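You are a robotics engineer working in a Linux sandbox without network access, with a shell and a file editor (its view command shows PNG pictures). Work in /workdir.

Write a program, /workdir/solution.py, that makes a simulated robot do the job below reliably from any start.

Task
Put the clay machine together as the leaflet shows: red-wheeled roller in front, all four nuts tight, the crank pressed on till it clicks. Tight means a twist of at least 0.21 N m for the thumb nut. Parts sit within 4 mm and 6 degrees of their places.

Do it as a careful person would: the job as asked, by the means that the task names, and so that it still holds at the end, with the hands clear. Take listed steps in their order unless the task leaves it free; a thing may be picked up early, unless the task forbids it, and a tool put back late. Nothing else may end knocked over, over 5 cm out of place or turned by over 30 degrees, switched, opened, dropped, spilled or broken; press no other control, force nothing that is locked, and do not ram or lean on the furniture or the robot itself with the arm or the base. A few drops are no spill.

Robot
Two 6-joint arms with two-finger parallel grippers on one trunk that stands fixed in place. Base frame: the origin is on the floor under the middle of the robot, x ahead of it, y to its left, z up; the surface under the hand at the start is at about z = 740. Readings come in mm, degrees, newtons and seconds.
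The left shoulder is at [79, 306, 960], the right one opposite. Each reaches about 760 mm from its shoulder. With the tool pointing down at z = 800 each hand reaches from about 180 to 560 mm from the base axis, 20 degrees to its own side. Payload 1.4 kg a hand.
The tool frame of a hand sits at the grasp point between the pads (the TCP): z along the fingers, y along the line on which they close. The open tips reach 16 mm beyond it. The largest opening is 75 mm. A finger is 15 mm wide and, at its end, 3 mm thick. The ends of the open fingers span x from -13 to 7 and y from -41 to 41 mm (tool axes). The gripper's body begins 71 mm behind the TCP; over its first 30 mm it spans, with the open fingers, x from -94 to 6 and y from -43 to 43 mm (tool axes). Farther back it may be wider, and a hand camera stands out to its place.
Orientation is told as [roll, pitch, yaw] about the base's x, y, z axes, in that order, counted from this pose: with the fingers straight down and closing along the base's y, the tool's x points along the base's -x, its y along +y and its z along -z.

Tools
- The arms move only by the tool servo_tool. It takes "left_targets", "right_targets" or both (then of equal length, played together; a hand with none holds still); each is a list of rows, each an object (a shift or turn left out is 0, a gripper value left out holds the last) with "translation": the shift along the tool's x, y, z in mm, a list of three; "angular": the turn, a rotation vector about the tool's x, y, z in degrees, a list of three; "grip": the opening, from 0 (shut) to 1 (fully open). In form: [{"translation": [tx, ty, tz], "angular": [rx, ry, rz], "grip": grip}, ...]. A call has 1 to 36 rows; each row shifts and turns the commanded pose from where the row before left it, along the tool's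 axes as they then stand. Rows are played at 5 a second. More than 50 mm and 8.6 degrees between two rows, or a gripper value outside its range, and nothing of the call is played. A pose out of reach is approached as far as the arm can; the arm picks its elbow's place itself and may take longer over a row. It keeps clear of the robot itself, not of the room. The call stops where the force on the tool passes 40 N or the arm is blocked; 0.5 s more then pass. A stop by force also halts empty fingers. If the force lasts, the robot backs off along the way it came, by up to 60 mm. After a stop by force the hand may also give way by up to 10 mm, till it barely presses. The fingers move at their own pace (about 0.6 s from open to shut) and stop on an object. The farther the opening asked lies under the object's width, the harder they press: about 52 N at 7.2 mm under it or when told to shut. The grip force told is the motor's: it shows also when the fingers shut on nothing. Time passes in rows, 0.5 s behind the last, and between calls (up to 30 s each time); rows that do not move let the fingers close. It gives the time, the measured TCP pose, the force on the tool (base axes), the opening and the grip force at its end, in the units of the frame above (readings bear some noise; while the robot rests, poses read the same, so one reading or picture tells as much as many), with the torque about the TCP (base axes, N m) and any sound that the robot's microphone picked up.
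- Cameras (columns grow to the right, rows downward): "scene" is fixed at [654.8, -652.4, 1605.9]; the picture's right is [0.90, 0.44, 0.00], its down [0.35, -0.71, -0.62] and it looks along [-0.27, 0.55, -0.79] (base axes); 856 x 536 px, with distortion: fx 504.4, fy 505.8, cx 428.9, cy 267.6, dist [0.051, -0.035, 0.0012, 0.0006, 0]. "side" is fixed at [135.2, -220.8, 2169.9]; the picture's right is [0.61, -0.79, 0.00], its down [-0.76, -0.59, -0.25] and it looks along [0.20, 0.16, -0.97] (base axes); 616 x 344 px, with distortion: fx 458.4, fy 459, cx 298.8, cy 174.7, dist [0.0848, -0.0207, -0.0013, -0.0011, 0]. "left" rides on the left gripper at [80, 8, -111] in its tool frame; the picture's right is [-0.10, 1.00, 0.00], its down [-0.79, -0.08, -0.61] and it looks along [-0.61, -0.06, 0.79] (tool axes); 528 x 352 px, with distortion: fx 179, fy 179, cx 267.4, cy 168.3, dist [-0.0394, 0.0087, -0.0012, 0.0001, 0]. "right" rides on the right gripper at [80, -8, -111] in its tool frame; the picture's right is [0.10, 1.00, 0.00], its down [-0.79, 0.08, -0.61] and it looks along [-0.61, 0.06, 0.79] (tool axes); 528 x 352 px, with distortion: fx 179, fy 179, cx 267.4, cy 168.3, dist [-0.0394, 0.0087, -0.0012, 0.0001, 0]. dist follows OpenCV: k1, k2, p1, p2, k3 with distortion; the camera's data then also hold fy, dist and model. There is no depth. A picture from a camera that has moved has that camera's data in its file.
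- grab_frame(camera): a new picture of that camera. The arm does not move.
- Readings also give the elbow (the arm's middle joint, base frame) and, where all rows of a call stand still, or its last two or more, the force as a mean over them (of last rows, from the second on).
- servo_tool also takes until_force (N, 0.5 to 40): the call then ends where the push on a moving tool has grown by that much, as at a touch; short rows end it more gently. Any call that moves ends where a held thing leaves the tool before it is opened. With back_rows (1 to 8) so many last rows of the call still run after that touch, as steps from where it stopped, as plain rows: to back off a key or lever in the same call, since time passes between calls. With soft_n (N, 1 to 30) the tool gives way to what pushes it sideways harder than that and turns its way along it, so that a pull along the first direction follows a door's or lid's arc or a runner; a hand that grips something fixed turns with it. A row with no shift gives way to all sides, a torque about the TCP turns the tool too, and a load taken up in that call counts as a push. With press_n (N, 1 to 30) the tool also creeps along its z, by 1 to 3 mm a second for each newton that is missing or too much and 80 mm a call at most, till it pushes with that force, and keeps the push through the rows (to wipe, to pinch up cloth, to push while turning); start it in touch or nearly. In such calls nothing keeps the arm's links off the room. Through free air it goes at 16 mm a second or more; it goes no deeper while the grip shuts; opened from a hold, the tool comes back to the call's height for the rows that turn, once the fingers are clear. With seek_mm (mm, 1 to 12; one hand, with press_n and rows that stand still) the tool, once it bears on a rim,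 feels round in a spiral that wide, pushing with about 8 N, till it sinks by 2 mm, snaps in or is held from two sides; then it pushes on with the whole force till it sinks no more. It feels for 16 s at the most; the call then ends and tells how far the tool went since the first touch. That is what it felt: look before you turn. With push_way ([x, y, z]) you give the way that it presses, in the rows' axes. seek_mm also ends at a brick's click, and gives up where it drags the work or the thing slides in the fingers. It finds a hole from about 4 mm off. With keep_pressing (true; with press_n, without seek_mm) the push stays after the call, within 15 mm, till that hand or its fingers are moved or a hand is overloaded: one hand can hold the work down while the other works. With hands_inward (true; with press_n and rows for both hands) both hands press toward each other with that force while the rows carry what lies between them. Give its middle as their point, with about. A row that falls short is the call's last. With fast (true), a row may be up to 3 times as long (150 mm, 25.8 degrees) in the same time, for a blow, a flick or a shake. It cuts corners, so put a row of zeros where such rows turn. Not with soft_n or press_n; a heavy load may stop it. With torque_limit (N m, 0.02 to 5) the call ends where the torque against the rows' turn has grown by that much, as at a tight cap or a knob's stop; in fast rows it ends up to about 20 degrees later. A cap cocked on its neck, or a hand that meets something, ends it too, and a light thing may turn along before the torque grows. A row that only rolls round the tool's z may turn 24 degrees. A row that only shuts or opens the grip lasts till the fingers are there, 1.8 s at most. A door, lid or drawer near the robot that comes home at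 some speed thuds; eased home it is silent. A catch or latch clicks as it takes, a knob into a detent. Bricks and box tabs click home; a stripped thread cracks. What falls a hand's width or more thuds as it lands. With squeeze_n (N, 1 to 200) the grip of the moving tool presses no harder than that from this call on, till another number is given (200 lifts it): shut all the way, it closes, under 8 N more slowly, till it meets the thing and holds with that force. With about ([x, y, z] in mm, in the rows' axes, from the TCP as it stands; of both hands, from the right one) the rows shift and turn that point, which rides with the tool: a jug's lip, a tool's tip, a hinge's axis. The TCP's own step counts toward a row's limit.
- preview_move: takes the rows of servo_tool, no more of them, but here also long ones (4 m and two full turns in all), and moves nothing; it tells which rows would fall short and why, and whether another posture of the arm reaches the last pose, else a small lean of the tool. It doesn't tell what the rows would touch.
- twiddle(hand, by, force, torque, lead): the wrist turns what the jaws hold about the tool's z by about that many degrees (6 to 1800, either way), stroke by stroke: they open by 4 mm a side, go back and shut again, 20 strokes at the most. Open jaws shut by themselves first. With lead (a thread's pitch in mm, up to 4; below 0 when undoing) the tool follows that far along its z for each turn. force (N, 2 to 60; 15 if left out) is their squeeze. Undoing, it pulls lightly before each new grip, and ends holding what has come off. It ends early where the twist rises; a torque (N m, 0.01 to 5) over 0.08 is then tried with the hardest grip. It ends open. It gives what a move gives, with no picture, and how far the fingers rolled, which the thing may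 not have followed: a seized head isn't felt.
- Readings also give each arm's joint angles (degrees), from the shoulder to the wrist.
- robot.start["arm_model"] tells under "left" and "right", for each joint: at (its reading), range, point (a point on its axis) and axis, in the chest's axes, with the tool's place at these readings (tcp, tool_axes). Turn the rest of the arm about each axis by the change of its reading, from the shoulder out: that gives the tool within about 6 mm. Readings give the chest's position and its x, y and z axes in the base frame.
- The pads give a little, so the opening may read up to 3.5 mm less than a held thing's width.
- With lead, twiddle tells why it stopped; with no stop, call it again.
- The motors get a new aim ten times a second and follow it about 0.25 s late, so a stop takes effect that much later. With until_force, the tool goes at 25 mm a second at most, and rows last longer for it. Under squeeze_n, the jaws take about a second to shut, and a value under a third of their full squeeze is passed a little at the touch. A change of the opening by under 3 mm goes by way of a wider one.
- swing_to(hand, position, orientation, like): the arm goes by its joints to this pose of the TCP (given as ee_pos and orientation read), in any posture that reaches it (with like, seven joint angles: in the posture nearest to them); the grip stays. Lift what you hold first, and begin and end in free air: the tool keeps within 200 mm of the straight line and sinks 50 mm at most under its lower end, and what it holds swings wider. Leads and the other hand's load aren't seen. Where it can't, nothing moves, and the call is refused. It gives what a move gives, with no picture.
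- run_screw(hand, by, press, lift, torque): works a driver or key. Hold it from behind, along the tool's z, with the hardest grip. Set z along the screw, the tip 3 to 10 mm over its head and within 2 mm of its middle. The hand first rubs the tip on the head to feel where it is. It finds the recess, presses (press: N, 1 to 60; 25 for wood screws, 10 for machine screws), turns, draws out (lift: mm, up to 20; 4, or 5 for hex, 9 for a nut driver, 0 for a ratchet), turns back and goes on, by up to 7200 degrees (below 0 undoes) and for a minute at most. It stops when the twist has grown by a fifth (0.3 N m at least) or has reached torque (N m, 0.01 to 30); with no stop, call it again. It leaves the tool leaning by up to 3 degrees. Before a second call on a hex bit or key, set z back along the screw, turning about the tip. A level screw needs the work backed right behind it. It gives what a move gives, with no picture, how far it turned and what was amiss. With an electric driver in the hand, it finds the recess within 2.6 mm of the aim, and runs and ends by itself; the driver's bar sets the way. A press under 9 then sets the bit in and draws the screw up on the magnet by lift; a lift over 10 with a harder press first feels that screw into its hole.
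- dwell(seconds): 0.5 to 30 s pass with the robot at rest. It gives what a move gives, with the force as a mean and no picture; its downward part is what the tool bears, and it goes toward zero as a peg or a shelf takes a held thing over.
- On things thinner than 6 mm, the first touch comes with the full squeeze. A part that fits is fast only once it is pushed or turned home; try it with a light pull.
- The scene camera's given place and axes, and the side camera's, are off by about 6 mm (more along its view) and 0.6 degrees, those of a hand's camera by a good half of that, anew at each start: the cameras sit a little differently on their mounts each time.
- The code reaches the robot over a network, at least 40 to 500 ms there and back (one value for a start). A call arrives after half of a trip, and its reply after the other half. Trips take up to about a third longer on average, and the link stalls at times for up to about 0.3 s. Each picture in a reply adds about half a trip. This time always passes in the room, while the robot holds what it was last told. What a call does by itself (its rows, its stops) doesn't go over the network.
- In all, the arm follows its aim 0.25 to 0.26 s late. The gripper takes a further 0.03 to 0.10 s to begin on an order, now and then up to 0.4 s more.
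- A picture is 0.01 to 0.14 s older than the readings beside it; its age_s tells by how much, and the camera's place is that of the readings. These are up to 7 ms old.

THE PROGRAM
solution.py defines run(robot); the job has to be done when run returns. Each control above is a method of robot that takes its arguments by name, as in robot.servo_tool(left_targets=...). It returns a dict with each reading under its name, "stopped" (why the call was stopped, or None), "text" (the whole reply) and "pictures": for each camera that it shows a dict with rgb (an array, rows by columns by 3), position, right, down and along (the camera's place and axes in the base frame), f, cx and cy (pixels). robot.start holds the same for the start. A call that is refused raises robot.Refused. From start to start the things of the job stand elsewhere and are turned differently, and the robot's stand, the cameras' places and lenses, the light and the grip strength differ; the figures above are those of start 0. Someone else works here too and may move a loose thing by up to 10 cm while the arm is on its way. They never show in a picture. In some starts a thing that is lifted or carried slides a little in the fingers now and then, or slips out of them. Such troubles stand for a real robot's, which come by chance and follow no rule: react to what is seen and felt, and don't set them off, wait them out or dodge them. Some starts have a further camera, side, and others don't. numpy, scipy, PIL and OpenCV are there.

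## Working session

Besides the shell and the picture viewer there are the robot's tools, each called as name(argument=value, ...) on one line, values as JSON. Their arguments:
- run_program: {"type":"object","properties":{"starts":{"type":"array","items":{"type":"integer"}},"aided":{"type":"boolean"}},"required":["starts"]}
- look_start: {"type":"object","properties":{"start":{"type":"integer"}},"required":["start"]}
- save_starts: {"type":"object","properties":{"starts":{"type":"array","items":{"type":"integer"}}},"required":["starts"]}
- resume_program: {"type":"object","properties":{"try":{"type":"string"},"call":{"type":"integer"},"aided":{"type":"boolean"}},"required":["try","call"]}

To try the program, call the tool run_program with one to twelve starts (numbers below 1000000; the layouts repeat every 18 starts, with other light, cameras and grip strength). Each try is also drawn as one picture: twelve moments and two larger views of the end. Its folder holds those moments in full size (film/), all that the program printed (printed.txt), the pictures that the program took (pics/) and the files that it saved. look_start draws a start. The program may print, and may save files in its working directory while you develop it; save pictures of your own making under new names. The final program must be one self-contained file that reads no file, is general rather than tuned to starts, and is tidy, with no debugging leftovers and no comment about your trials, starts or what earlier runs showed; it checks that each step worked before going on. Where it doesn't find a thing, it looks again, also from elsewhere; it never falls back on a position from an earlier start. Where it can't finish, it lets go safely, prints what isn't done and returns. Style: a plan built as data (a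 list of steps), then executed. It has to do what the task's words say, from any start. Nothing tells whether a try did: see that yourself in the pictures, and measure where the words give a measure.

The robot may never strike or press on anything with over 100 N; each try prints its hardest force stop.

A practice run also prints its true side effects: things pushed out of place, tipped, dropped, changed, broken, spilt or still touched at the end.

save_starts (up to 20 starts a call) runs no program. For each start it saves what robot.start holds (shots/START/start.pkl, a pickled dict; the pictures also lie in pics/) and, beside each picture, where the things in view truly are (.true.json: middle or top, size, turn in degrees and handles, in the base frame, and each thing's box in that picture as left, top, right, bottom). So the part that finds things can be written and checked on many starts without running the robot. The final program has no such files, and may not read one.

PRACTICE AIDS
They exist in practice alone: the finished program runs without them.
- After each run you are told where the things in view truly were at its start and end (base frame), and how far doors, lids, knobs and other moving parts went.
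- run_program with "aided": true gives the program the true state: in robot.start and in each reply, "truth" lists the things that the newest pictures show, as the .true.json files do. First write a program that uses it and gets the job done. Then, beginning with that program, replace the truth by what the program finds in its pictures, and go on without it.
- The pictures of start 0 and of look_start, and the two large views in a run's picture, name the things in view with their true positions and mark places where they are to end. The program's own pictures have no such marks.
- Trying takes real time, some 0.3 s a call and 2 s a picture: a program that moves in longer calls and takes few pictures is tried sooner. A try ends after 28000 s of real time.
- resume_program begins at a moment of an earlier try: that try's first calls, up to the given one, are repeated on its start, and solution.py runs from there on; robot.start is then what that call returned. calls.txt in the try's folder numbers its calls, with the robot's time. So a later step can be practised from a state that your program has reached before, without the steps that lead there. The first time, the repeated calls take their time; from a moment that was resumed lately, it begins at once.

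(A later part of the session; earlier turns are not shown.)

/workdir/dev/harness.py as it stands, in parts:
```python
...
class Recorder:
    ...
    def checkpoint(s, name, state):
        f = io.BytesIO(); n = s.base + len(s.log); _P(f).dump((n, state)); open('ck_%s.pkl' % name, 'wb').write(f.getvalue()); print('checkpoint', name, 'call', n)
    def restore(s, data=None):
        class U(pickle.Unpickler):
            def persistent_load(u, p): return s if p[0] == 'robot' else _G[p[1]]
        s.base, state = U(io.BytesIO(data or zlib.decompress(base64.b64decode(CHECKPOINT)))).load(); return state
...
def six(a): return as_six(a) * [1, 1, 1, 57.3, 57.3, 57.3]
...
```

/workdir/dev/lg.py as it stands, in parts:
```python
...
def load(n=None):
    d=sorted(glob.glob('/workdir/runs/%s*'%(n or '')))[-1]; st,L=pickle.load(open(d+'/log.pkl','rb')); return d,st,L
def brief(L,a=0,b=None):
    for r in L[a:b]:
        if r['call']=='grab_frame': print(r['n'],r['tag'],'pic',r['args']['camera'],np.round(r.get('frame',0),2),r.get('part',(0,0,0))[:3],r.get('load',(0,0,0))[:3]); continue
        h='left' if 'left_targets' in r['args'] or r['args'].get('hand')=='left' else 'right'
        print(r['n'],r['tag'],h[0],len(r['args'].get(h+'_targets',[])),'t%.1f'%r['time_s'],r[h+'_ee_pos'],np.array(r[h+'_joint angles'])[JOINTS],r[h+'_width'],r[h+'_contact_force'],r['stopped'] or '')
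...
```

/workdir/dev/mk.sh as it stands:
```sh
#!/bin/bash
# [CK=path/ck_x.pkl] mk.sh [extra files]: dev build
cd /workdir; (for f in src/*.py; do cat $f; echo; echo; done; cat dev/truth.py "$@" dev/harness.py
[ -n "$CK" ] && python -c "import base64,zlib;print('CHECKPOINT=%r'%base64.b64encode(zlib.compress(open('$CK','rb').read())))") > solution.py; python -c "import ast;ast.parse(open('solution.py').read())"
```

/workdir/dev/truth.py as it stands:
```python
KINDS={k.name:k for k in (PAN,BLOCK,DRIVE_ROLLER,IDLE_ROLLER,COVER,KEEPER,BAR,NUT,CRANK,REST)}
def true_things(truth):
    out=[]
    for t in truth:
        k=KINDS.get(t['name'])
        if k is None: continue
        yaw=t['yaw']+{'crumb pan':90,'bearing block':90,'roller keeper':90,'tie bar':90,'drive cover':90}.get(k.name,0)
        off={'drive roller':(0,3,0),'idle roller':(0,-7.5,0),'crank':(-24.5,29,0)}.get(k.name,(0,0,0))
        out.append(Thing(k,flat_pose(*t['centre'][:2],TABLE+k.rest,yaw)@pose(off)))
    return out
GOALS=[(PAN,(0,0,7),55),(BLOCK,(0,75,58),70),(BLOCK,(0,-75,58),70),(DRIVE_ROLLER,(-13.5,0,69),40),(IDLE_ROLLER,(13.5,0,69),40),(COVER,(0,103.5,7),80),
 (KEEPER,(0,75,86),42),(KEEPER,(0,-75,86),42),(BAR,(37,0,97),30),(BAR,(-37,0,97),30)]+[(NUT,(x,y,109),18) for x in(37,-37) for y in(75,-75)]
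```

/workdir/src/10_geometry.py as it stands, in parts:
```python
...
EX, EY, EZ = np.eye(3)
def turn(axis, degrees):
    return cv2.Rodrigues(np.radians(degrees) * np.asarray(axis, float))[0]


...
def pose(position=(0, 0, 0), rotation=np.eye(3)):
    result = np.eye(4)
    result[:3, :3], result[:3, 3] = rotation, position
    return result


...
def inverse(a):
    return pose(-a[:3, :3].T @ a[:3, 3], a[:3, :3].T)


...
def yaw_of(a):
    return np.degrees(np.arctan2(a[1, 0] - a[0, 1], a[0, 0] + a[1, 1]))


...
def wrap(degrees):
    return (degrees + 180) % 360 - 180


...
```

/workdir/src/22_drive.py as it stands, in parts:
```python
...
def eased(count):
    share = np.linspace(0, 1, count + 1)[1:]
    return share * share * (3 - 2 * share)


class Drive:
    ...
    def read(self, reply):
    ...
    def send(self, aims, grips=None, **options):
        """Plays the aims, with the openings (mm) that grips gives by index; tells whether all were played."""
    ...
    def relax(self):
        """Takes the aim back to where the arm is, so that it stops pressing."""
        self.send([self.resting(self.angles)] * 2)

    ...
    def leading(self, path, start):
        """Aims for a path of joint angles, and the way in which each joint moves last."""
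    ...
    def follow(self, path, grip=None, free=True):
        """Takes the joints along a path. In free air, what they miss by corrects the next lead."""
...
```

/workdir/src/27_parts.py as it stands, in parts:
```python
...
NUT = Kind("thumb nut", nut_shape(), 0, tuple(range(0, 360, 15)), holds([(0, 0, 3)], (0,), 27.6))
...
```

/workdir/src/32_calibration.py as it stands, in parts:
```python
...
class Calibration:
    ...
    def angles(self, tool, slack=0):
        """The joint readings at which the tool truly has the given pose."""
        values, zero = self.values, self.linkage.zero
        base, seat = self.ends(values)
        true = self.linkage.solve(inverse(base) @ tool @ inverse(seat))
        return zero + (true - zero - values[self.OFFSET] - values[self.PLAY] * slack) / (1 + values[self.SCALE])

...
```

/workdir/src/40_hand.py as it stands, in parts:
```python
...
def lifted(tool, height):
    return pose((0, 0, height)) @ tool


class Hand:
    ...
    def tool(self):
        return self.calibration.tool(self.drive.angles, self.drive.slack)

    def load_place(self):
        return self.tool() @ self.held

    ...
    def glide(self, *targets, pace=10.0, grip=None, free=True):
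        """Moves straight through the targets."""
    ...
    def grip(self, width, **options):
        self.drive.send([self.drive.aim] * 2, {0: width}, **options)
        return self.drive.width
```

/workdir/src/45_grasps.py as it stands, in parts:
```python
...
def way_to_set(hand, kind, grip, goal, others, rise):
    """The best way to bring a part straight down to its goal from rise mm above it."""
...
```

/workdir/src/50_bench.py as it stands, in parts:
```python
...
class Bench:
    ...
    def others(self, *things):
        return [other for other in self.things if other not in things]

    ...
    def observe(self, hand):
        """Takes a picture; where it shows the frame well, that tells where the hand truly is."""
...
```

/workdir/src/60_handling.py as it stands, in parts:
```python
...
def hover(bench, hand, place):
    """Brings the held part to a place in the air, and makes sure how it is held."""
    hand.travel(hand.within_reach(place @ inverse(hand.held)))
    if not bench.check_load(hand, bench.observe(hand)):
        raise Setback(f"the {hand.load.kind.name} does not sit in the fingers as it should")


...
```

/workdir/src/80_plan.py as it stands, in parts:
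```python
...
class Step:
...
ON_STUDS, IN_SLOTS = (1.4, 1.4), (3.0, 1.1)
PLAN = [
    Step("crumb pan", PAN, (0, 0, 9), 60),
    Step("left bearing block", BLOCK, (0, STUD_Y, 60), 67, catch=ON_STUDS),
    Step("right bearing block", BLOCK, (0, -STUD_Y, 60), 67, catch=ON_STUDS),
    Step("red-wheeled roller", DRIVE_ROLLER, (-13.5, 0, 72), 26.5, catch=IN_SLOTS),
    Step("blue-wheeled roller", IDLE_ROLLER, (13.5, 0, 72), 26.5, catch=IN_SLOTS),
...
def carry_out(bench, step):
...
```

```bash
cd /workdir && head -20 runs/022_start16/printed.txt; python - <<'E'
exec(open('/workdir/dev/lg.py').read())
d,st,L=load('022')
for i,r in enumerate(L[:26]):
    brief(L,i,i+1); print('      ',[ (t['name'][:3],t['centre']) for t in r.get('truth',[]) if t['name'] in('tie bar','thumb nut')])
E
```

```text
nut left cost 0.2 az 0 pitch 22.5 [0. 0. 3.] None
touch [-0.02 -1.31 28.1  -0.78 -1.12 -0.06] ([472.0, 64.0, 888.0], 0.0, 1) [ 2.  -1.   8.3]
touch [ 0.49 -1.62 28.1  -0.77 -1.31 -0.05] ([473.0, 64.0, 888.0], 0.0, 2) [ 3.  -2.4  9.2]
touch [ 0.85 -1.75 28.31 -0.8  -1.26 -0.06] ([473.0, 64.0, 888.0], 0.0, 1) [ 1.9 -1.7  8.7]
checkpoint nut call 228
az -0.053244513188899764
ccw [ 1.19 -1.65 29.65 -0.61 -0.31 49.81] ([473.0, 63.0, 889.0], 50.0, 1) [ 2.1 -1.6 -1. ] [0.   0.03 0.  ] 26.8 None
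cw [  2.87  -2.74  28.89   0.22  -0.7  -49.72] ([476.0, 63.0, 888.0], -49.0, 1) [-5.5  2.  -1.8] [-0.01 -0.12  0.02] 26.8 None
open [  2.81  -2.84  29.12   0.18  -0.79 -49.72] ([476.0, 63.0, 888.0], -49.0, 1) [ 3.2 -1.4 -0.9] [-0.01  0.03 -0.02] 35.8 None
back [ 0.9  -0.57 33.92 -0.31 -0.5  49.6 ] ([476.0, 63.0, 888.0], -49.0, 1) [-0.6 -1.4  0.2] [ 0.06  0.02 -0.03] 35.8 None
shut [ 0.9  -0.67 34.02 -0.31 -0.5  49.6 ] ([474.0, 65.0, 888.0], -50.0, 2) [ 2.  -1.4  0.3] [ 0.01  0.01 -0.05] 26.8 None
cw [  1.57  -1.98  34.02   0.22  -0.7  -49.62] ([475.0, 61.0, 888.0], -150.0, 1) [-3.8  2.4  0.6] [ 0.04 -0.04  0.04] 26.9 None
open [  1.42  -2.28  34.45   0.18  -0.8  -49.72] ([471.0, 61.0, 889.0], -149.0, 10) [ 0.4 -0.5 -1.4] [-0.01  0.   -0.01] 35.8 None
back [ 1.4  -1.15 39.   -0.43 -0.44 49.76] ([471.0, 61.0, 889.0], -149.0, 10) [ 3.4 -1.1 -0.2] [ 0.04  0.07 -0.06] 35.8 None
shut [ 1.28 -1.33 39.08 -0.35 -0.4  49.71] ([472.0, 61.0, 889.0], -150.0, 9) [-3.9  2.1  0.2] [ 0.   -0.03 -0.07] 26.2 None
cw [  0.34  -1.57  37.61   0.18  -0.25 -49.69] ([470.0, 66.0, 888.0], 109.0, 1) [-2.6  1.2  0.3] [ 0.02 -0.02  0.07] 25.8 None
open [  0.23  -2.04  38.09   0.15  -0.35 -49.69] ([559.0, 152.0, 748.0], -59.0, 0) [-0.2 -0.3 -1.2] [0.   0.03 0.  ] 35.7 None
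back [ 2.02 -1.17 42.98 -0.43 -0.45 49.66] ([559.0, 152.0, 748.0], -59.0, 0) [ 3.2 -2.1  0.6] [ 0.04  0.05 -0.05] 35.7 None
shut [ 1.62 -1.65 43.05 -0.38 -0.53 49.66] ([559.0, 152.0, 748.0], -59.0, 0) [ 1.  -0.3  1.1] [ 0.    0.03 -0.08] 24.7 None
cw [  2.06  -3.37  41.53   0.09  -0.76 -49.76] ([559.0, 152.0, 748.0], -59.0, 0) [ 0.8 -0.5 -0.1] [-0.04  0.02  0.02] 24.7 None
216  r 28 t585.2 [227.1, -467.7, 1011.9] [-45.  -11.4 106.8  69.7  89.9  -1. ] 24.3 [0.0, -0.6, -0.5] 
       [('tie', [474.0, -12.0, 874.0]), ('tie', [545.0, -7.0, 880.0]), ('thu', [387.0, 187.0, 748.0]), ('thu', [357.0, 115.0, 748.0]), ('thu', [504.0, 228.0, 748.0])]
217 take thumb nut l 27 t591.2 [355.2, 129.5, 828.4] [ 33.1  17.6 120.2  26.6 105.6  38.2] 52.2 [0.5, -0.5, -1.1] 
       [('tie', [474.0, -12.0, 874.0]), ('tie', [545.0, -7.0, 880.0]), ('thu', [387.0, 187.0, 748.0]), ('thu', [357.0, 115.0, 748.0]), ('thu', [504.0, 228.0, 748.0])]
218 take thumb nut pic left [  0.6 397. ] ('thumb nut', np.float64(0.6242589204341896), 69) (0, 0, 0)
       [('tie', [474.0, -12.0, 874.0]), ('tie', [545.0, -7.0, 880.0]), ('thu', [387.0, 187.0, 748.0]), ('thu', [357.0, 115.0, 748.0]), ('thu', [504.0, 228.0, 748.0]), ('thu', [559.0, 152.0, 748.0])]
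219 take thumb nut l 12 t595.2 [355.9, 119.3, 782.8] [ 34.4  25.  122.6  16.7 105.6  39.3] 52.2 [-0.4, 0.0, -1.8] 
       [('tie', [474.0, -12.0, 874.0]), ('tie', [545.0, -7.0, 880.0]), ('thu', [387.0, 187.0, 748.0]), ('thu', [357.0, 115.0, 748.0]), ('thu', [504.0, 228.0, 748.0]), ('thu', [559.0, 152.0, 748.0])]
220 take thumb nut pic left [  0.59 372.  ] ('thumb nut', np.float64(0.6218745751287063), 73) (0, 0, 0)
       [('tie', [474.0, -12.0, 874.0]), ('tie', [545.0, -7.0, 880.0]), ('thu', [387.0, 187.0, 748.0]), ('thu', [357.0, 115.0, 748.0]), ('thu', [504.0, 228.0, 748.0]), ('thu', [559.0, 152.0, 748.0])]
221 take thumb nut l 9 t598.6 [356.8, 120.2, 756.0] [ 34.2  29.4 123.9  10.7 105.6  39. ] 52.2 [-0.6, 0.7, -1.0] 
       [('tie', [474.0, -12.0, 874.0]), ('tie', [545.0, -7.0, 880.0]), ('thu', [387.0, 187.0, 748.0]), ('thu', [357.0, 115.0, 748.0]), ('thu', [504.0, 228.0, 748.0]), ('thu', [559.0, 152.0, 748.0])]
222 take thumb nut l 2 t599.7 [356.9, 119.9, 756.1] [ 34.2  29.4 123.9  10.7 105.6  39. ] 26.8 [-0.3, -0.2, -0.6] 
       [('tie', [474.0, -12.0, 874.0]), ('tie', [545.0, -7.0, 880.0]), ('thu', [387.0, 187.0, 748.0]), ('thu', [357.0, 116.0, 748.0]), ('thu', [504.0, 228.0, 748.0]), ('thu', [559.0, 152.0, 748.0])]
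223 take thumb nut l 9 t602.1 [360.7, 117.0, 806.3] [ 34.2  21.6 121.1  20.3 105.6  39. ] 26.8 [1.3, -0.7, 0.8] 
       [('tie', [474.0, -12.0, 874.0]), ('tie', [545.0, -7.0, 880.0]), ('thu', [387.0, 187.0, 748.0]), ('thu', [361.0, 113.0, 798.0]), ('thu', [504.0, 228.0, 748.0]), ('thu', [559.0, 152.0, 748.0])]
224 take thumb nut l 23 t607.4 [468.5, 68.9, 904.7] [ 31.3  37.5  71.5  53.5 103.1  32.5] 26.8 [1.1, -0.3, 0.3] 
       [('tie', [474.0, -12.0, 874.0]), ('tie', [545.0, -7.0, 880.0]), ('thu', [387.0, 187.0, 748.0]), ('thu', [470.0, 66.0, 896.0]), ('thu', [504.0, 228.0, 748.0]), ('thu', [559.0, 152.0, 748.0])]
225 take thumb nut pic left [  0.61 562.  ] (0, 0, 0) ('thumb nut', np.float64(0.5812441256074875), 42)
       [('tie', [474.0, -12.0, 874.0]), ('tie', [545.0, -7.0, 880.0]), ('thu', [387.0, 187.0, 748.0]), ('thu', [470.0, 66.0, 896.0]), ('thu', [504.0, 228.0, 748.0]), ('thu', [559.0, 152.0, 748.0])]
226 take thumb nut l 15 t611.7 [471.0, 67.4, 895.8] [ 31.3  37.2  74.3  49.7 103.2  32.5] 26.8 [2.0, -1.0, 8.3] 
       [('tie', [474.0, -12.0, 875.0]), ('tie', [545.0, -7.0, 880.0]), ('thu', [387.0, 187.0, 748.0]), ('thu', [472.0, 64.0, 888.0]), ('thu', [504.0, 228.0, 748.0]), ('thu', [559.0, 152.0, 748.0])]
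227 take thumb nut l 12 t614.7 [471.4, 67.0, 895.8] [ 31.4  37.2  74.4  49.5 103.2  32.5] 26.8 [3.0, -2.4, 9.2] 
       [('tie', [474.0, -12.0, 875.0]), ('tie', [545.0, -7.0, 880.0]), ('thu', [387.0, 187.0, 748.0]), ('thu', [473.0, 64.0, 888.0]), ('thu', [504.0, 228.0, 748.0]), ('thu', [559.0, 152.0, 748.0])]
228 take thumb nut l 12 t617.8 [471.7, 67.0, 895.8] [ 31.3  37.3  74.1  49.7 103.2  32.5] 26.8 [1.9, -1.7, 8.7] 
       [('tie', [474.0, -13.0, 875.0]), ('tie', [545.0, -7.0, 880.0]), ('thu', [387.0, 187.0, 748.0]), ('thu', [473.0, 64.0, 888.0]), ('thu', [504.0, 228.0, 748.0]), ('thu', [559.0, 152.0, 748.0])]
229 take thumb nut pic left [  0.6 571. ] (0, 0, 0) (0, 0, 0)
       [('tie', [474.0, -13.0, 875.0]), ('tie', [545.0, -7.0, 880.0]), ('thu', [387.0, 187.0, 748.0]), ('thu', [473.0, 64.0, 888.0]), ('thu', [504.0, 228.0, 748.0]), ('thu', [559.0, 152.0, 748.0])]
230 take thumb nut l 13 t621.4 [475.6, 65.0, 899.8] [ 33.   49.1  52.1  76.6 114.5  85.1] 26.8 [2.1, -1.6, -1.0] 
       [('tie', [474.0, -13.0, 875.0]), ('tie', [545.0, -7.0, 880.0]), ('thu', [387.0, 187.0, 748.0]), ('thu', [473.0, 63.0, 889.0]), ('thu', [504.0, 228.0, 748.0]), ('thu', [559.0, 152.0, 748.0])]
231 take thumb nut l 21 t626.1 [472.8, 68.8, 895.9] [ 28.6  38.1  72.6  49.9  84.  -16.6] 26.8 [-5.5, 2.0, -1.8] 
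       [('tie', [474.0, -13.0, 875.0]), ('tie', [545.0, -7.0, 880.0]), ('thu', [387.0, 187.0, 748.0]), ('thu', [476.0, 63.0, 888.0]), ('thu', [504.0, 228.0, 748.0]), ('thu', [559.0, 152.0, 748.0])]
232 take thumb nut l 2 t627.1 [472.8, 68.8, 896.1] [ 28.6  38.   72.7  49.9  84.  -16.5] 26.8 [2.6, -1.7, -0.5] 
       [('tie', [474.0, -13.0, 875.0]), ('tie', [545.0, -7.0, 880.0]), ('thu', [387.0, 187.0, 748.0]), ('thu', [476.0, 63.0, 888.0]), ('thu', [504.0, 228.0, 748.0]), ('thu', [559.0, 152.0, 748.0])]
233 take thumb nut l 2 t628.1 [472.7, 68.7, 896.1] [ 28.7  38.   72.7  49.8  84.  -16.5] 35.8 [3.2, -1.4, -0.9] 
       [('tie', [474.0, -13.0, 875.0]), ('tie', [545.0, -7.0, 880.0]), ('thu', [387.0, 187.0, 748.0]), ('thu', [476.0, 63.0, 888.0]), ('thu', [504.0, 228.0, 748.0]), ('thu', [559.0, 152.0, 748.0])]
234 take thumb nut l 21 t632.9 [475.3, 66.0, 904.1] [ 33.   49.2  51.1  77.8 114.7  84.9] 35.8 [-0.6, -1.4, 0.2] 
       [('tie', [474.0, -13.0, 875.0]), ('tie', [545.0, -7.0, 880.0]), ('thu', [387.0, 187.0, 748.0]), ('thu', [476.0, 63.0, 888.0]), ('thu', [504.0, 228.0, 748.0]), ('thu', [559.0, 152.0, 748.0])]
235 take thumb nut l 2 t634.1 [475.3, 65.9, 904.2] [ 33.   49.2  51.1  77.7 114.7  84.9] 26.8 [2.0, -1.4, 0.3] 
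       [('tie', [474.0, -13.0, 875.0]), ('tie', [545.0, -7.0, 880.0]), ('thu', [387.0, 187.0, 748.0]), ('thu', [474.0, 65.0, 888.0]), ('thu', [504.0, 228.0, 748.0]), ('thu', [559.0, 152.0, 748.0])]
236 take thumb nut l 21 t639.0 [471.5, 69.6, 901.0] [ 28.7  37.5  72.5  50.6  84.  -16.5] 26.9 [-3.8, 2.4, 0.6] 
       [('tie', [474.0, -13.0, 875.0]), ('tie', [545.0, -7.0, 880.0]), ('thu', [387.0, 187.0, 748.0]), ('thu', [475.0, 61.0, 888.0]), ('thu', [504.0, 228.0, 748.0]), ('thu', [559.0, 152.0, 748.0])]
237 take thumb nut l 2 t640.0 [471.3, 69.3, 901.3] [ 28.7  37.4  72.6  50.6  84.1 -16.4] 26.9 [1.8, -0.7, -0.2] 
       [('tie', [474.0, -13.0, 875.0]), ('tie', [545.0, -7.0, 880.0]), ('thu', [387.0, 187.0, 748.0]), ('thu', [475.0, 61.0, 888.0]), ('thu', [504.0, 228.0, 748.0]), ('thu', [559.0, 152.0, 748.0])]
238 take thumb nut l 2 t641.1 [471.3, 69.3, 901.4] [ 28.7  37.4  72.5  50.6  84.1 -16.4] 35.8 [0.4, -0.5, -1.4] 
       [('tie', [473.0, -13.0, 874.0]), ('tie', [545.0, -7.0, 880.0]), ('thu', [387.0, 187.0, 748.0]), ('thu', [471.0, 61.0, 889.0]), ('thu', [504.0, 228.0, 748.0]), ('thu', [559.0, 152.0, 748.0])]
239 take thumb nut l 21 t645.9 [475.8, 65.5, 909.2] [ 33.   49.4  49.6  79.  114.6  85. ] 35.8 [3.4, -1.1, -0.2] 
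       [('tie', [472.0, -13.0, 874.0]), ('tie', [545.0, -7.0, 880.0]), ('thu', [387.0, 187.0, 748.0]), ('thu', [471.0, 61.0, 889.0]), ('thu', [504.0, 228.0, 748.0]), ('thu', [559.0, 152.0, 748.0])]
240 take thumb nut l 2 t647.2 [475.7, 65.3, 909.3] [ 33.   49.5  49.4  79.2 114.7  85. ] 26.2 [-3.9, 2.1, 0.2] 
       [('tie', [473.0, -13.0, 874.0]), ('tie', [545.0, -7.0, 880.0]), ('thu', [387.0, 187.0, 748.0]), ('thu', [472.0, 61.0, 889.0]), ('thu', [504.0, 228.0, 748.0]), ('thu', [559.0, 152.0, 748.0])]
241 take thumb nut l 21 t652.0 [470.4, 70.0, 904.7] [ 28.6  37.6  71.5  52.   83.9 -16.5] 25.8 [-2.6, 1.2, 0.3] 
       [('tie', [472.0, -13.0, 875.0]), ('tie', [545.0, -7.0, 880.0]), ('thu', [387.0, 187.0, 748.0]), ('thu', [470.0, 66.0, 888.0]), ('thu', [504.0, 228.0, 748.0]), ('thu', [559.0, 152.0, 748.0])]
```

View /workdir/runs/022_start16/film.png

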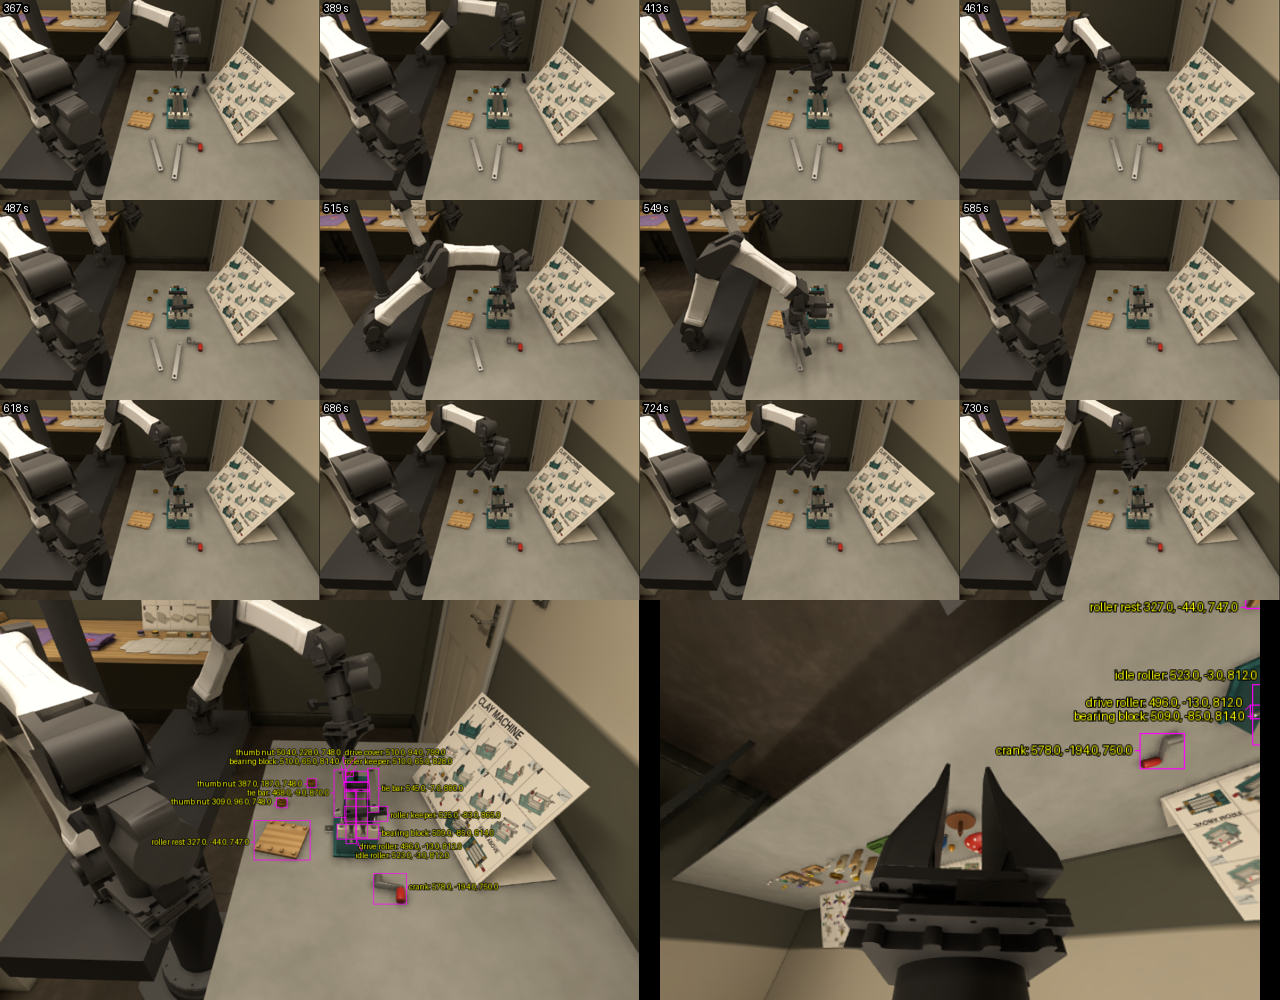

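```bash
cd /workdir && python - <<'E'
exec(open('/workdir/dev/lg.py').read())
d,st,L=load('022')
print(st['time_s'],[(t['name'],t['centre']) for t in st['truth'] if t['name'] in('tie bar','roller keeper')])
d,st,L=load('021')
for r in L:
    if 155<r['n']<180: print(r['n'],r['call'],r['tag'],r.get('time_s'),r.get('left_width'),[ (t['centre'],t['yaw'],t['tilt']) for t in r.get('truth',[]) if t['name']=='roller keeper'])
E
sed -n '130,180p' runs/021_start16/calls.txt | cut -c1-100 > /tmp/a; sed -n '130,180p' runs/022_start16/calls.txt | cut -c1-100 > /tmp/b; diff /tmp/a /tmp/b | head -30; head -3 /tmp/a
```

```text
577.2 [('roller keeper', [510.0, 65.0, 828.0]), ('tie bar', [474.0, -12.0, 874.0]), ('roller keeper', [525.0, -83.0, 865.0]), ('tie bar', [545.0, -7.0, 880.0])]
156 servo_tool set roller keeper 419.6 23.9 [([510.0, 65.0, 828.0], -90.0, 0), ([688.0, 333.0, 752.0], -1.0, 0)]
157 servo_tool set roller keeper 423.4 23.9 [([510.0, 65.0, 828.0], -90.0, 0), ([688.0, 333.0, 752.0], -1.0, 0)]
158 grab_frame set roller keeper None None [([510.0, 65.0, 828.0], -90.0, 0), ([688.0, 333.0, 752.0], -1.0, 0)]
159 servo_tool take roller keeper 431.8 64.1 [([510.0, 65.0, 828.0], -90.0, 0), ([688.0, 333.0, 752.0], -1.0, 0)]
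160 grab_frame take roller keeper None None [([510.0, 65.0, 828.0], -90.0, 0), ([688.0, 333.0, 752.0], -1.0, 0)]
161 servo_tool take roller keeper 435.5 64.1 [([510.0, 65.0, 828.0], -90.0, 0), ([688.0, 333.0, 752.0], -1.0, 0)]
162 grab_frame take roller keeper None None [([510.0, 65.0, 828.0], -90.0, 0), ([688.0, 333.0, 752.0], -1.0, 0)]
163 servo_tool take roller keeper 438.6 64.1 [([510.0, 65.0, 828.0], -90.0, 0), ([688.0, 333.0, 752.0], -1.0, 0)]
164 servo_tool take roller keeper 441.4 64.1 [([510.0, 65.0, 828.0], -90.0, 0), ([688.0, 333.0, 752.0], -1.0, 0)]
165 servo_tool take roller keeper 444.6 64.1 [([510.0, 65.0, 828.0], -90.0, 0), ([688.0, 333.0, 752.0], -1.0, 0)]
166 servo_tool take roller keeper 446.0 17.1 [([510.0, 65.0, 828.0], -90.0, 0), ([692.0, 338.0, 753.0], -38.0, 7)]
167 servo_tool take roller keeper 448.4 17.0 [([510.0, 65.0, 828.0], -90.0, 0), ([694.0, 338.0, 795.0], -39.0, 10)]
168 servo_tool set roller keeper 455.7 17.0 [([510.0, 65.0, 828.0], -90.0, 0), ([513.0, -83.0, 882.0], -91.0, 2)]
169 servo_tool set roller keeper 456.5 17.0 [([510.0, 65.0, 828.0], -90.0, 0), ([514.0, -84.0, 882.0], -91.0, 2)]
170 grab_frame set roller keeper None None [([510.0, 65.0, 828.0], -90.0, 0), ([514.0, -84.0, 882.0], -91.0, 2)]
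171 servo_tool set roller keeper 460.6 17.0 [([510.0, 65.0, 828.0], -90.0, 0), ([511.0, -85.0, 857.0], -90.0, 1)]
172 servo_tool set roller keeper 462.8 17.0 [([510.0, 65.0, 828.0], -90.0, 0), ([510.0, -85.0, 847.0], -90.0, 1)]
173 servo_tool set roller keeper 465.0 17.0 [([510.0, 65.0, 828.0], -90.0, 0), ([510.0, -85.0, 830.0], -90.0, 1)]
174 servo_tool set roller keeper 466.8 17.0 [([510.0, 65.0, 828.0], -90.0, 0), ([510.0, -85.0, 829.0], -90.0, 1)]
175 servo_tool set roller keeper 467.7 17.0 [([510.0, 65.0, 828.0], -90.0, 0), ([510.0, -85.0, 829.0], -90.0, 1)]
176 servo_tool set roller keeper 469.1 24.2 [([510.0, 65.0, 828.0], -90.0, 0), ([510.0, -85.0, 828.0], -90.0, 0)]
177 servo_tool set roller keeper 473.0 24.2 [([510.0, 65.0, 828.0], -90.0, 0), ([510.0, -85.0, 828.0], -90.0, 0)]
178 grab_frame set roller keeper None None [([510.0, 65.0, 828.0], -90.0, 0), ([510.0, -85.0, 828.0], -90.0, 0)]
179 servo_tool set roller keeper 486.8 24.2 [([510.0, 65.0, 828.0], -90.0, 0), ([510.0, -85.0, 828.0], -90.0, 0)]
11c11
< 140 378.9 s grab_frame
---
> 140 378.8 s grab_frame
14,18c14,18
< 143 392.8 s servo_tool
< 144 392.8 s grab_frame
< 145 396.7 s servo_tool
< 146 396.7 s grab_frame
< 147 399.7 s servo_tool
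---
> 143 392.6 s servo_tool
> 144 392.7 s grab_frame
> 145 396.6 s servo_tool
> 146 396.6 s grab_frame
> 147 399.6 s servo_tool
20c20
< 149 403.3 s servo_tool
---
> 149 403.4 s servo_tool
22,23c22,23
< 151 409.2 s grab_frame
< 152 413.4 s servo_tool
---
> 151 409.3 s grab_frame
> 152 413.5 s servo_tool
26,41c26,41
< 155 418.6 s servo_tool
< 156 419.6 s servo_tool
< 157 423.4 s servo_tool
130 356.7 s servo_tool
131 358.9 s servo_tool
132 361.1 s servo_tool
```

```bash
cd /workdir && cat > dev/x5.py <<'E'
def nut_truth(rep,p):
    t=min((t for t in rep['truth'] if t['name']=='thumb nut'),key=lambda t:np.linalg.norm(np.array(t['centre'])-p)); return t['centre'],t['yaw'],t['tilt']
def fit_nut(bench,trip,step):
    hand,kind,seat=trip.hand,step.kind,bench.frame.place@pose(step.seat); robot=bench.robot
    way=way_to_set(hand,kind,trip.grip,seat,bench.others(trip.thing),step.entry+12)
    goal=way.place
    hover(bench,hand,lifted(goal,step.entry+20))
    mouth=lifted(goal,step.entry); drift=np.zeros(3)
    for k in range(5):
        aim=pose(-drift)@mouth@inverse(hand.held)
        hand.glide(lifted(aim,9),lifted(aim,-10),pace=4,free=False)
        print('touch',six(inverse(seat)@hand.load_place()),nut_truth(hand.drive.reply,seat[:3,3]),hand.drive.force)
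        drift[:2]+=0.5*(hand.load_place()[:2,3]-seat[:2,3])
        if (inverse(seat)@hand.load_place())[2,3]<14: break
    bench.observe(hand)
    P=hand.load_place(); az0=yaw_of(inverse(seat)@P); print('az',az0)
    def arc(a,b,z,hop=0,off=np.zeros(3)):
        n=int(abs(a-b)/6)+3; e=eased(n); A=a+(b-a)*e; Z=z+hop*np.minimum(1,np.arange(1,n+1)/3)
        if hop: A=np.r_[A,b,b,b,b]; Z=np.r_[Z,z+hop*(1-eased(4))]
        tools=np.array([pose(np.r_[seat[:2,3],h]-off,turn(EZ,x)@seat[:3,:3])@inverse(hand.held) for x,h in zip(A,Z)])
        q=hand.calibration.angles(tools); sl=np.clip(np.gradient(q,axis=0)/0.1,-1,1)
        return hand.calibration.angles(tools,sl)
    def rep(s):
        r=hand.drive.reply; print(s,six(inverse(seat)@hand.load_place()).round(1),*nut_truth(r,seat[:3,3]),hand.drive.torque[2],hand.drive.width,r[hand.side+'_grip_force'],r['stopped'] or '',*[(k,r[k]) for k in r if 'sound' in k or 'hear' in k])
    z=P[2,3]
    hand.drive.follow(arc(az0,az0+50,z-3),free=False); rep('ccw')
    hand.drive.follow(arc(az0+50,az0-50,z-4),free=False); rep('cw')
    hand.drive.weight=0; off=np.zeros(3); forces=[8,8,12,16,22,30,52]; f=8; still=0
    for i in range(45):
        c,y0,_=nut_truth(hand.drive.reply,seat[:3,3]); z=c[2]-8
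        hand.drive.relax(); hand.grip(44)
        hand.drive.follow(arc(az0-50,az0+50,z,9,off),free=False)
        off=off+0.6*(hand.load_place()[:3,3]-np.r_[seat[:2,3],z])
        if i<6: rep('back')
        hand.grip(0,squeeze_n=f)
        if i<6: rep('shut')
        path=arc(az0+50,az0-50,z-3); aims,_=hand.drive.leading(path,hand.drive.angles); hand.drive.send([*aims,aims[-1]]); rep('cw')
        c,y1,_=nut_truth(hand.drive.reply,seat[:3,3])
        if abs(wrap(y1-y0))<70 and c[2]<862:
            print('   miss',path[-1]-hand.drive.angles)
            if not forces: break
            f=forces.pop(0)
    hand.drive.relax(); hand.grip(44,squeeze_n=200); hand.glide(lifted(hand.tool(),40)); bench.observe(hand)
def run(robot):
    b,i0=robot.restore()
    for step in PLAN[i0:]:
        try: carry_out(b,step)
        except Setback as e:
            for q in true_things(robot.grab_frame(camera='scene')['truth']):
                c=[o for o in b.things if o.kind is q.kind]; o=min(c,key=lambda o:np.linalg.norm(o.place[:3,3]-q.place[:3,3]))
                if not o.fitted: o.place=q.place
            carry_out(b,step)
    robot.checkpoint('bars',(b,len(PLAN)))
    carry_out(b,Step('nut',NUT,(-37,75,111),16,fit_nut,ON_STUDS))
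E
CK=runs/020_start16/ck_6.pkl dev/mk.sh dev/x5.py
```

```text
(no output)
```

resume_program(try="runs/020_start16", call=136, aided=true)

```text
start 16: the program ran to its end; ended at 1062 s after 245 calls; force stops 0; side effects: none; picture: runs/023_start16/film.png
truly, at the start (base frame, mm): crumb pan middle [295.0, -232.0, 750.0], turned -85.0 degrees; bearing block middle [508.0, 368.0, 754.0], turned 144.0 degrees; roller keeper middle [622.0, 191.0, 752.0], turned -20.0 degrees; tie bar middle [412.0, -242.0, 746.0], turned 106.0 degrees; bearing block middle [421.0, 257.0, 754.0], turned -111.0 degrees; roller keeper middle [688.0, 333.0, 752.0], turned -1.0 degrees; tie bar middle [500.0, -272.0, 746.0], turned 81.0 degrees; drive roller middle [296.0, -41.0, 760.0], turned -13.0 degrees; idle roller middle [357.0, -44.0, 760.0], turned -13.0 degrees; drive cover middle [393.0, 382.0, 791.0], turned 53.0 degrees; crank middle [578.0, -194.0, 750.0], turned -8.0 degrees; thumb nut middle [387.0, 187.0, 748.0], turned -62.0 degrees; thumb nut middle [357.0, 115.0, 748.0], turned 4.0 degrees; thumb nut middle [504.0, 228.0, 748.0], turned 23.0 degrees; thumb nut middle [559.0, 152.0, 748.0], turned -59.0 degrees; roller rest middle [327.0, -44.0, 747.0], turned -103.0 degrees
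truly, at the end (base frame, mm): crumb pan middle [512.0, -11.0, 761.0], turned -93.0 degrees; bearing block middle [509.0, -85.0, 814.0], turned 90.0 degrees; roller keeper middle [510.0, 65.0, 828.0], turned -90.0 degrees; tie bar middle [473.0, -11.0, 846.0], turned 90.0 degrees; bearing block middle [510.0, 65.0, 814.0], turned -90.0 degrees; roller keeper middle [510.0, -86.0, 828.0], turned -90.0 degrees; tie bar middle [547.0, -11.0, 846.0], turned 90.0 degrees; drive roller middle [496.0, -13.0, 812.0], turned -1.0 degrees; idle roller middle [523.0, -3.0, 812.0], turned 180.0 degrees; drive cover middle [510.0, 92.0, 799.0], turned -90.0 degrees; crank middle [578.0, -194.0, 750.0], turned -8.0 degrees; thumb nut middle [387.0, 187.0, 748.0], turned -62.0 degrees; thumb nut middle [473.0, 65.0, 860.0], turned -50.0 degrees; thumb nut middle [504.0, 228.0, 748.0], turned 23.0 degrees; thumb nut middle [559.0, 152.0, 748.0], turned -59.0 degrees; roller rest middle [327.0, -44.0, 747.0], turned -103.0 degrees
0.    1.4 -49.1] [473.0, 65.0, 863.0] 172.0 0 0.14 27.4 10.9 
cw [  0.2   0.7   3.4  -0.2   1.3 -49. ] [473.0, 65.0, 863.0] 72.0 0 0.15 26.6 8.3 
cw [  0.1   0.9   2.2  -0.2   1.2 -49.1] [473.0, 65.0, 862.0] -27.0 0 0.11 25.9 5.4 
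cw [  0.7   0.3   2.8  -0.4   1.  -49.3] [473.0, 65.0, 862.0] -120.0 0 0.11 26.2 7.1 
cw [  1.5  -0.7   1.1  -0.4   1.1 -49.2] [473.0, 65.0, 862.0] 154.0 0 0.14 26.1 5.7 
cw [ -0.6   1.3   1.6  -0.5   1.7 -49. ] [473.0, 65.0, 861.0] 63.0 0 0.12 25.9 5.5 
cw [ -1.    1.9  -0.1  -0.2   1.9 -49.2] [473.0, 65.0, 861.0] -27.0 0 0.1 25.6 5.5 
cw [  0.1   0.4   1.6  -0.4   1.8 -48.8] [473.0, 65.0, 861.0] -116.0 0 0.1 26.0 5.5 
cw [ -1.    2.2   1.1  -0.5   1.9 -48.9] [473.0, 65.0, 860.0] 154.0 0 0.16 26.0 5.2 
cw [  0.5  -0.   -0.6  -0.4   1.8 -48.8] [473.0, 65.0, 860.0] 63.0 0 0.15 25.7 5.3 
cw [  1.5  -1.4  -0.6  -0.9   1.4 -48.7] [473.0, 65.0, 860.0] -8.0 0 0.17 27.6 7.6 
cw [  7.4  -6.9  -0.2  -1.3  -0.1 -49. ] [473.0, 65.0, 860.0] -10.0 0 0.2 26.6 9.0 
   miss [ 0.16 -1.95  3.73 -1.34  0.87 -1.28]
cw [  5.   -3.9  -0.3  -0.9   0.7 -33.9] [473.0, 65.0, 860.0] -11.0 0 -0.13 26.1 4.7 stopped in row 17 (left hand): the held thing left the tool; the commanded pose is now the measured one
   miss [ -0.55  -1.02   2.16  -0.09  -5.24 -15.94]
cw [ 1.5 -0.9 -0.2 -1.6 -1.1  8.2] [473.0, 65.0, 860.0] -16.0 0 -0.25 26.4 6.5 stopped in row 11 (left hand): the held thing left the tool; the commanded pose is now the measured one
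   miss [ -2.8    0.23   0.12  -1.33 -21.56 -57.6 ]
cw [  0.2   0.8  -0.3  -0.1   0.  -46.4] [473.0, 65.0, 860.0] -38.0 0 0.18 27.1 10.4 
   miss [-0.04  0.42 -0.26  0.36 -1.26 -3.46]
cw [ 17.1 -11.8   9.5  -1.5  -4.3 -37.1] [473.0, 65.0, 860.0] -38.0 0 -0.08 0.0 0.0 stopped in row 18 (left hand): the held thing left the tool; the commanded pose is now the measured one
   miss [ -0.64   0.99  -0.18   5.08  -4.33 -13.04]
cw [ 18.4 -13.5   7.   -1.8  -5.1 -37.2] [473.0, 65.0, 860.0] -41.0 0 -0.11 0.0 28.0 stopped in row 18 (left hand): the held thing left the tool; the commanded pose is now the measured one
   miss [ -0.66   1.14  -1.29   6.82  -4.15 -13.  ]
cw [  7.   -5.9  -0.2  -0.8  -1.9 -46.5] [473.0, 65.0, 860.0] -49.0 0 0.39 26.8 31.6 
   miss [-0.13  0.18 -0.31  2.58 -0.73 -3.71]
cw [ 21.2  -4.9   7.8  -1.3  -5.2 -17.9] [473.0, 65.0, 860.0] -50.0 0 -0.13 0.1 39.3 stopped in row 15 (left hand): the held thing left the tool; the commanded pose is now the measured one
   miss [ -1.21   1.65  -1.95   6.93 -13.06 -30.85]
```

```bash
cd /workdir && cat runs/023*/printed.txt | cut -c1-170
```

```text
left roller keeper left cost 3.5 az 0 pitch 22.5 [ 0.  0. -1.] None
left roller keeper left cost 0.4 az 0 pitch 22.5 [ 0.  0. -1.] None
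right roller keeper left cost 5.7 az 180 pitch 45.0 [ 0.  0. -1.] None
rear tie bar right cost 1.6 az -90 pitch 37.5 [0.  0.  1.5] None
front tie bar right cost 0.3 az -90 pitch 22.5 [0.  0.  1.5] None
checkpoint bars call 213
nut left cost 0.2 az 0 pitch 22.5 [0. 0. 3.] None
touch [ 1.55  0.35  8.79  0.06 -0.5   0.04] ([473.0, 65.0, 867.0], 0.0, 0) [-1.4  0.2  0.1]
az 0.025874255458025647
ccw [-0.4 -0.4  8.6  0.9  0.6 46.1] [473.0, 65.0, 867.0] 3.0 0 -0.73 26.6 53.6 
cw [ -1.    0.7   8.   -0.1   0.2 -49.5] [473.0, 65.0, 867.0] -92.0 0 0.08 26.6 54.0 
back [ 2.3 -0.6  9.1 -0.5 -0.2 50. ] [473.0, 65.0, 867.0] -92.0 0 0.02 43.9 0.1 
shut [ 0.7  0.9 10.2 -0.1  0.  50. ] [473.0, 65.0, 867.0] -92.0 0 -0.01 27.2 6.8 
cw [  0.3   0.7   9.4  -0.3   0.3 -49.7] [473.0, 65.0, 867.0] 168.0 0 0.14 27.2 6.5 
back [ 1.1 -1.5  9.9 -0.7 -0.3 50. ] [473.0, 65.0, 867.0] 168.0 0 -0.01 44.3 0.0 
shut [ 0.  -0.5 10.1 -0.3 -0.2 50. ] [473.0, 65.0, 867.0] 168.0 0 0.0 26.4 8.4 
cw [ -0.1   1.1   9.   -0.2   0.5 -49.6] [473.0, 65.0, 866.0] 68.0 0 0.13 26.3 9.0 
back [ 1.  -0.3  7.3 -0.6 -0.3 50. ] [473.0, 65.0, 866.0] 67.0 0 -0.04 44.5 0.1 
shut [ 0.5  0.2  8.4 -0.4 -0.3 50. ] [473.0, 65.0, 866.0] 68.0 0 -0.05 26.2 5.8 
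cw [ -0.2   1.1   6.9   0.1   0.6 -49.4] [473.0, 65.0, 866.0] -27.0 0 0.13 25.7 5.0 
back [ 0.9 -0.8  6.8 -0.5 -0.3 50.2] [473.0, 65.0, 866.0] -27.0 0 0.02 43.9 0.1 
shut [ 0.1  0.1  7.1 -0.2 -0.1 50.3] [473.0, 65.0, 866.0] -27.0 0 0.03 26.6 11.3 
cw [ -0.3   1.2   6.1  -0.2   0.6 -49.4] [473.0, 65.0, 866.0] -125.0 0 0.13 26.6 10.7 
back [-0.4  0.9  6.3 -0.3 -0.1 50.2] [473.0, 65.0, 866.0] -125.0 0 -0.03 43.7 0.1 
shut [ 0.3  0.5  6.4 -0.5 -0.1 50.1] [473.0, 65.0, 866.0] -125.0 0 -0.01 27.3 7.0 
cw [ -0.1   0.9   5.6  -0.2   1.  -49.5] [473.0, 65.0, 865.0] 136.0 0 0.16 27.3 6.5 
back [ 0.  -1.   5.3 -0.3 -0.1 50.2] [473.0, 65.0, 865.0] 136.0 0 0.0 44.6 0.0 
shut [-0.1 -0.5  5.4 -0.2 -0.  50.2] [473.0, 65.0, 865.0] 136.0 0 -0.03 27.8 9.9 
cw [ -0.2   1.4   4.5  -0.1   1.  -49.6] [473.0, 65.0, 865.0] 37.0 0 0.14 27.8 10.1 
cw [ -0.2   1.    4.4  -0.3   0.7 -49.6] [473.0, 65.0, 865.0] -64.0 0 0.12 26.8 8.0 
cw [ -0.1   0.9   5.   -0.3   0.9 -49.2] [473.0, 65.0, 864.0] -162.0 0 0.12 25.7 5.6 
cw [ -0.3   1.7   3.2   0.1   1.4 -49.3] [473.0, 65.0, 864.0] 108.0 0 0.12 25.7 5.9 
cw [ -0.5   1.3   3.2  -0.1   1.2 -49.5] [473.0, 65.0, 864.0] 10.0 0 0.13 26.4 9.7 
cw [ -0.2   1.1   4.6  -0.1   1.1 -49. ] [473.0, 65.0, 863.0] -88.0 0 0.13 27.5 9.0 
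cw [ -0.5   1.4   2.4  -0.    1.4 -49.1] [473.0, 65.0, 863.0] 172.0 0 0.14 27.4 10.9 
cw [  0.2   0.7   3.4  -0.2   1.3 -49. ] [473.0, 65.0, 863.0] 72.0 0 0.15 26.6 8.3 
cw [  0.1   0.9   2.2  -0.2   1.2 -49.1] [473.0, 65.0, 862.0] -27.0 0 0.11 25.9 5.4 
cw [  0.7   0.3   2.8  -0.4   1.  -49.3] [473.0, 65.0, 862.0] -120.0 0 0.11 26.2 7.1 
cw [  1.5  -0.7   1.1  -0.4   1.1 -49.2] [473.0, 65.0, 862.0] 154.0 0 0.14 26.1 5.7 
cw [ -0.6   1.3   1.6  -0.5   1.7 -49. ] [473.0, 65.0, 861.0] 63.0 0 0.12 25.9 5.5 
cw [ -1.    1.9  -0.1  -0.2   1.9 -49.2] [473.0, 65.0, 861.0] -27.0 0 0.1 25.6 5.5 
cw [  0.1   0.4   1.6  -0.4   1.8 -48.8] [473.0, 65.0, 861.0] -116.0 0 0.1 26.0 5.5 
cw [ -1.    2.2   1.1  -0.5   1.9 -48.9] [473.0, 65.0, 860.0] 154.0 0 0.16 26.0 5.2 
cw [  0.5  -0.   -0.6  -0.4   1.8 -48.8] [473.0, 65.0, 860.0] 63.0 0 0.15 25.7 5.3 
cw [  1.5  -1.4  -0.6  -0.9   1.4 -48.7] [473.0, 65.0, 860.0] -8.0 0 0.17 27.6 7.6 
cw [  7.4  -6.9  -0.2  -1.3  -0.1 -49. ] [473.0, 65.0, 860.0] -10.0 0 0.2 26.6 9.0 
   miss [ 0.16 -1.95  3.73 -1.34  0.87 -1.28]
cw [  5.   -3.9  -0.3  -0.9   0.7 -33.9] [473.0, 65.0, 860.0] -11.0 0 -0.13 26.1 4.7 stopped in row 17 (left hand): the held thing left the tool; the commanded pose is no
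   miss [ -0.55  -1.02   2.16  -0.09  -5.24 -15.94]
cw [ 1.5 -0.9 -0.2 -1.6 -1.1  8.2] [473.0, 65.0, 860.0] -16.0 0 -0.25 26.4 6.5 stopped in row 11 (left hand): the held thing left the tool; the commanded pose is now the 
   miss [ -2.8    0.23   0.12  -1.33 -21.56 -57.6 ]
cw [  0.2   0.8  -0.3  -0.1   0.  -46.4] [473.0, 65.0, 860.0] -38.0 0 0.18 27.1 10.4 
   miss [-0.04  0.42 -0.26  0.36 -1.26 -3.46]
cw [ 17.1 -11.8   9.5  -1.5  -4.3 -37.1] [473.0, 65.0, 860.0] -38.0 0 -0.08 0.0 0.0 stopped in row 18 (left hand): the held thing left the tool; the commanded pose is now
   miss [ -0.64   0.99  -0.18   5.08  -4.33 -13.04]
cw [ 18.4 -13.5   7.   -1.8  -5.1 -37.2] [473.0, 65.0, 860.0] -41.0 0 -0.11 0.0 28.0 stopped in row 18 (left hand): the held thing left the tool; the commanded pose is no
   miss [ -0.66   1.14  -1.29   6.82  -4.15 -13.  ]
cw [  7.   -5.9  -0.2  -0.8  -1.9 -46.5] [473.0, 65.0, 860.0] -49.0 0 0.39 26.8 31.6 
   miss [-0.13  0.18 -0.31  2.58 -0.73 -3.71]
cw [ 21.2  -4.9   7.8  -1.3  -5.2 -17.9] [473.0, 65.0, 860.0] -50.0 0 -0.13 0.1 39.3 stopped in row 15 (left hand): the held thing left the tool; the commanded pose is no
   miss [ -1.21   1.65  -1.95   6.93 -13.06 -30.85]
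```

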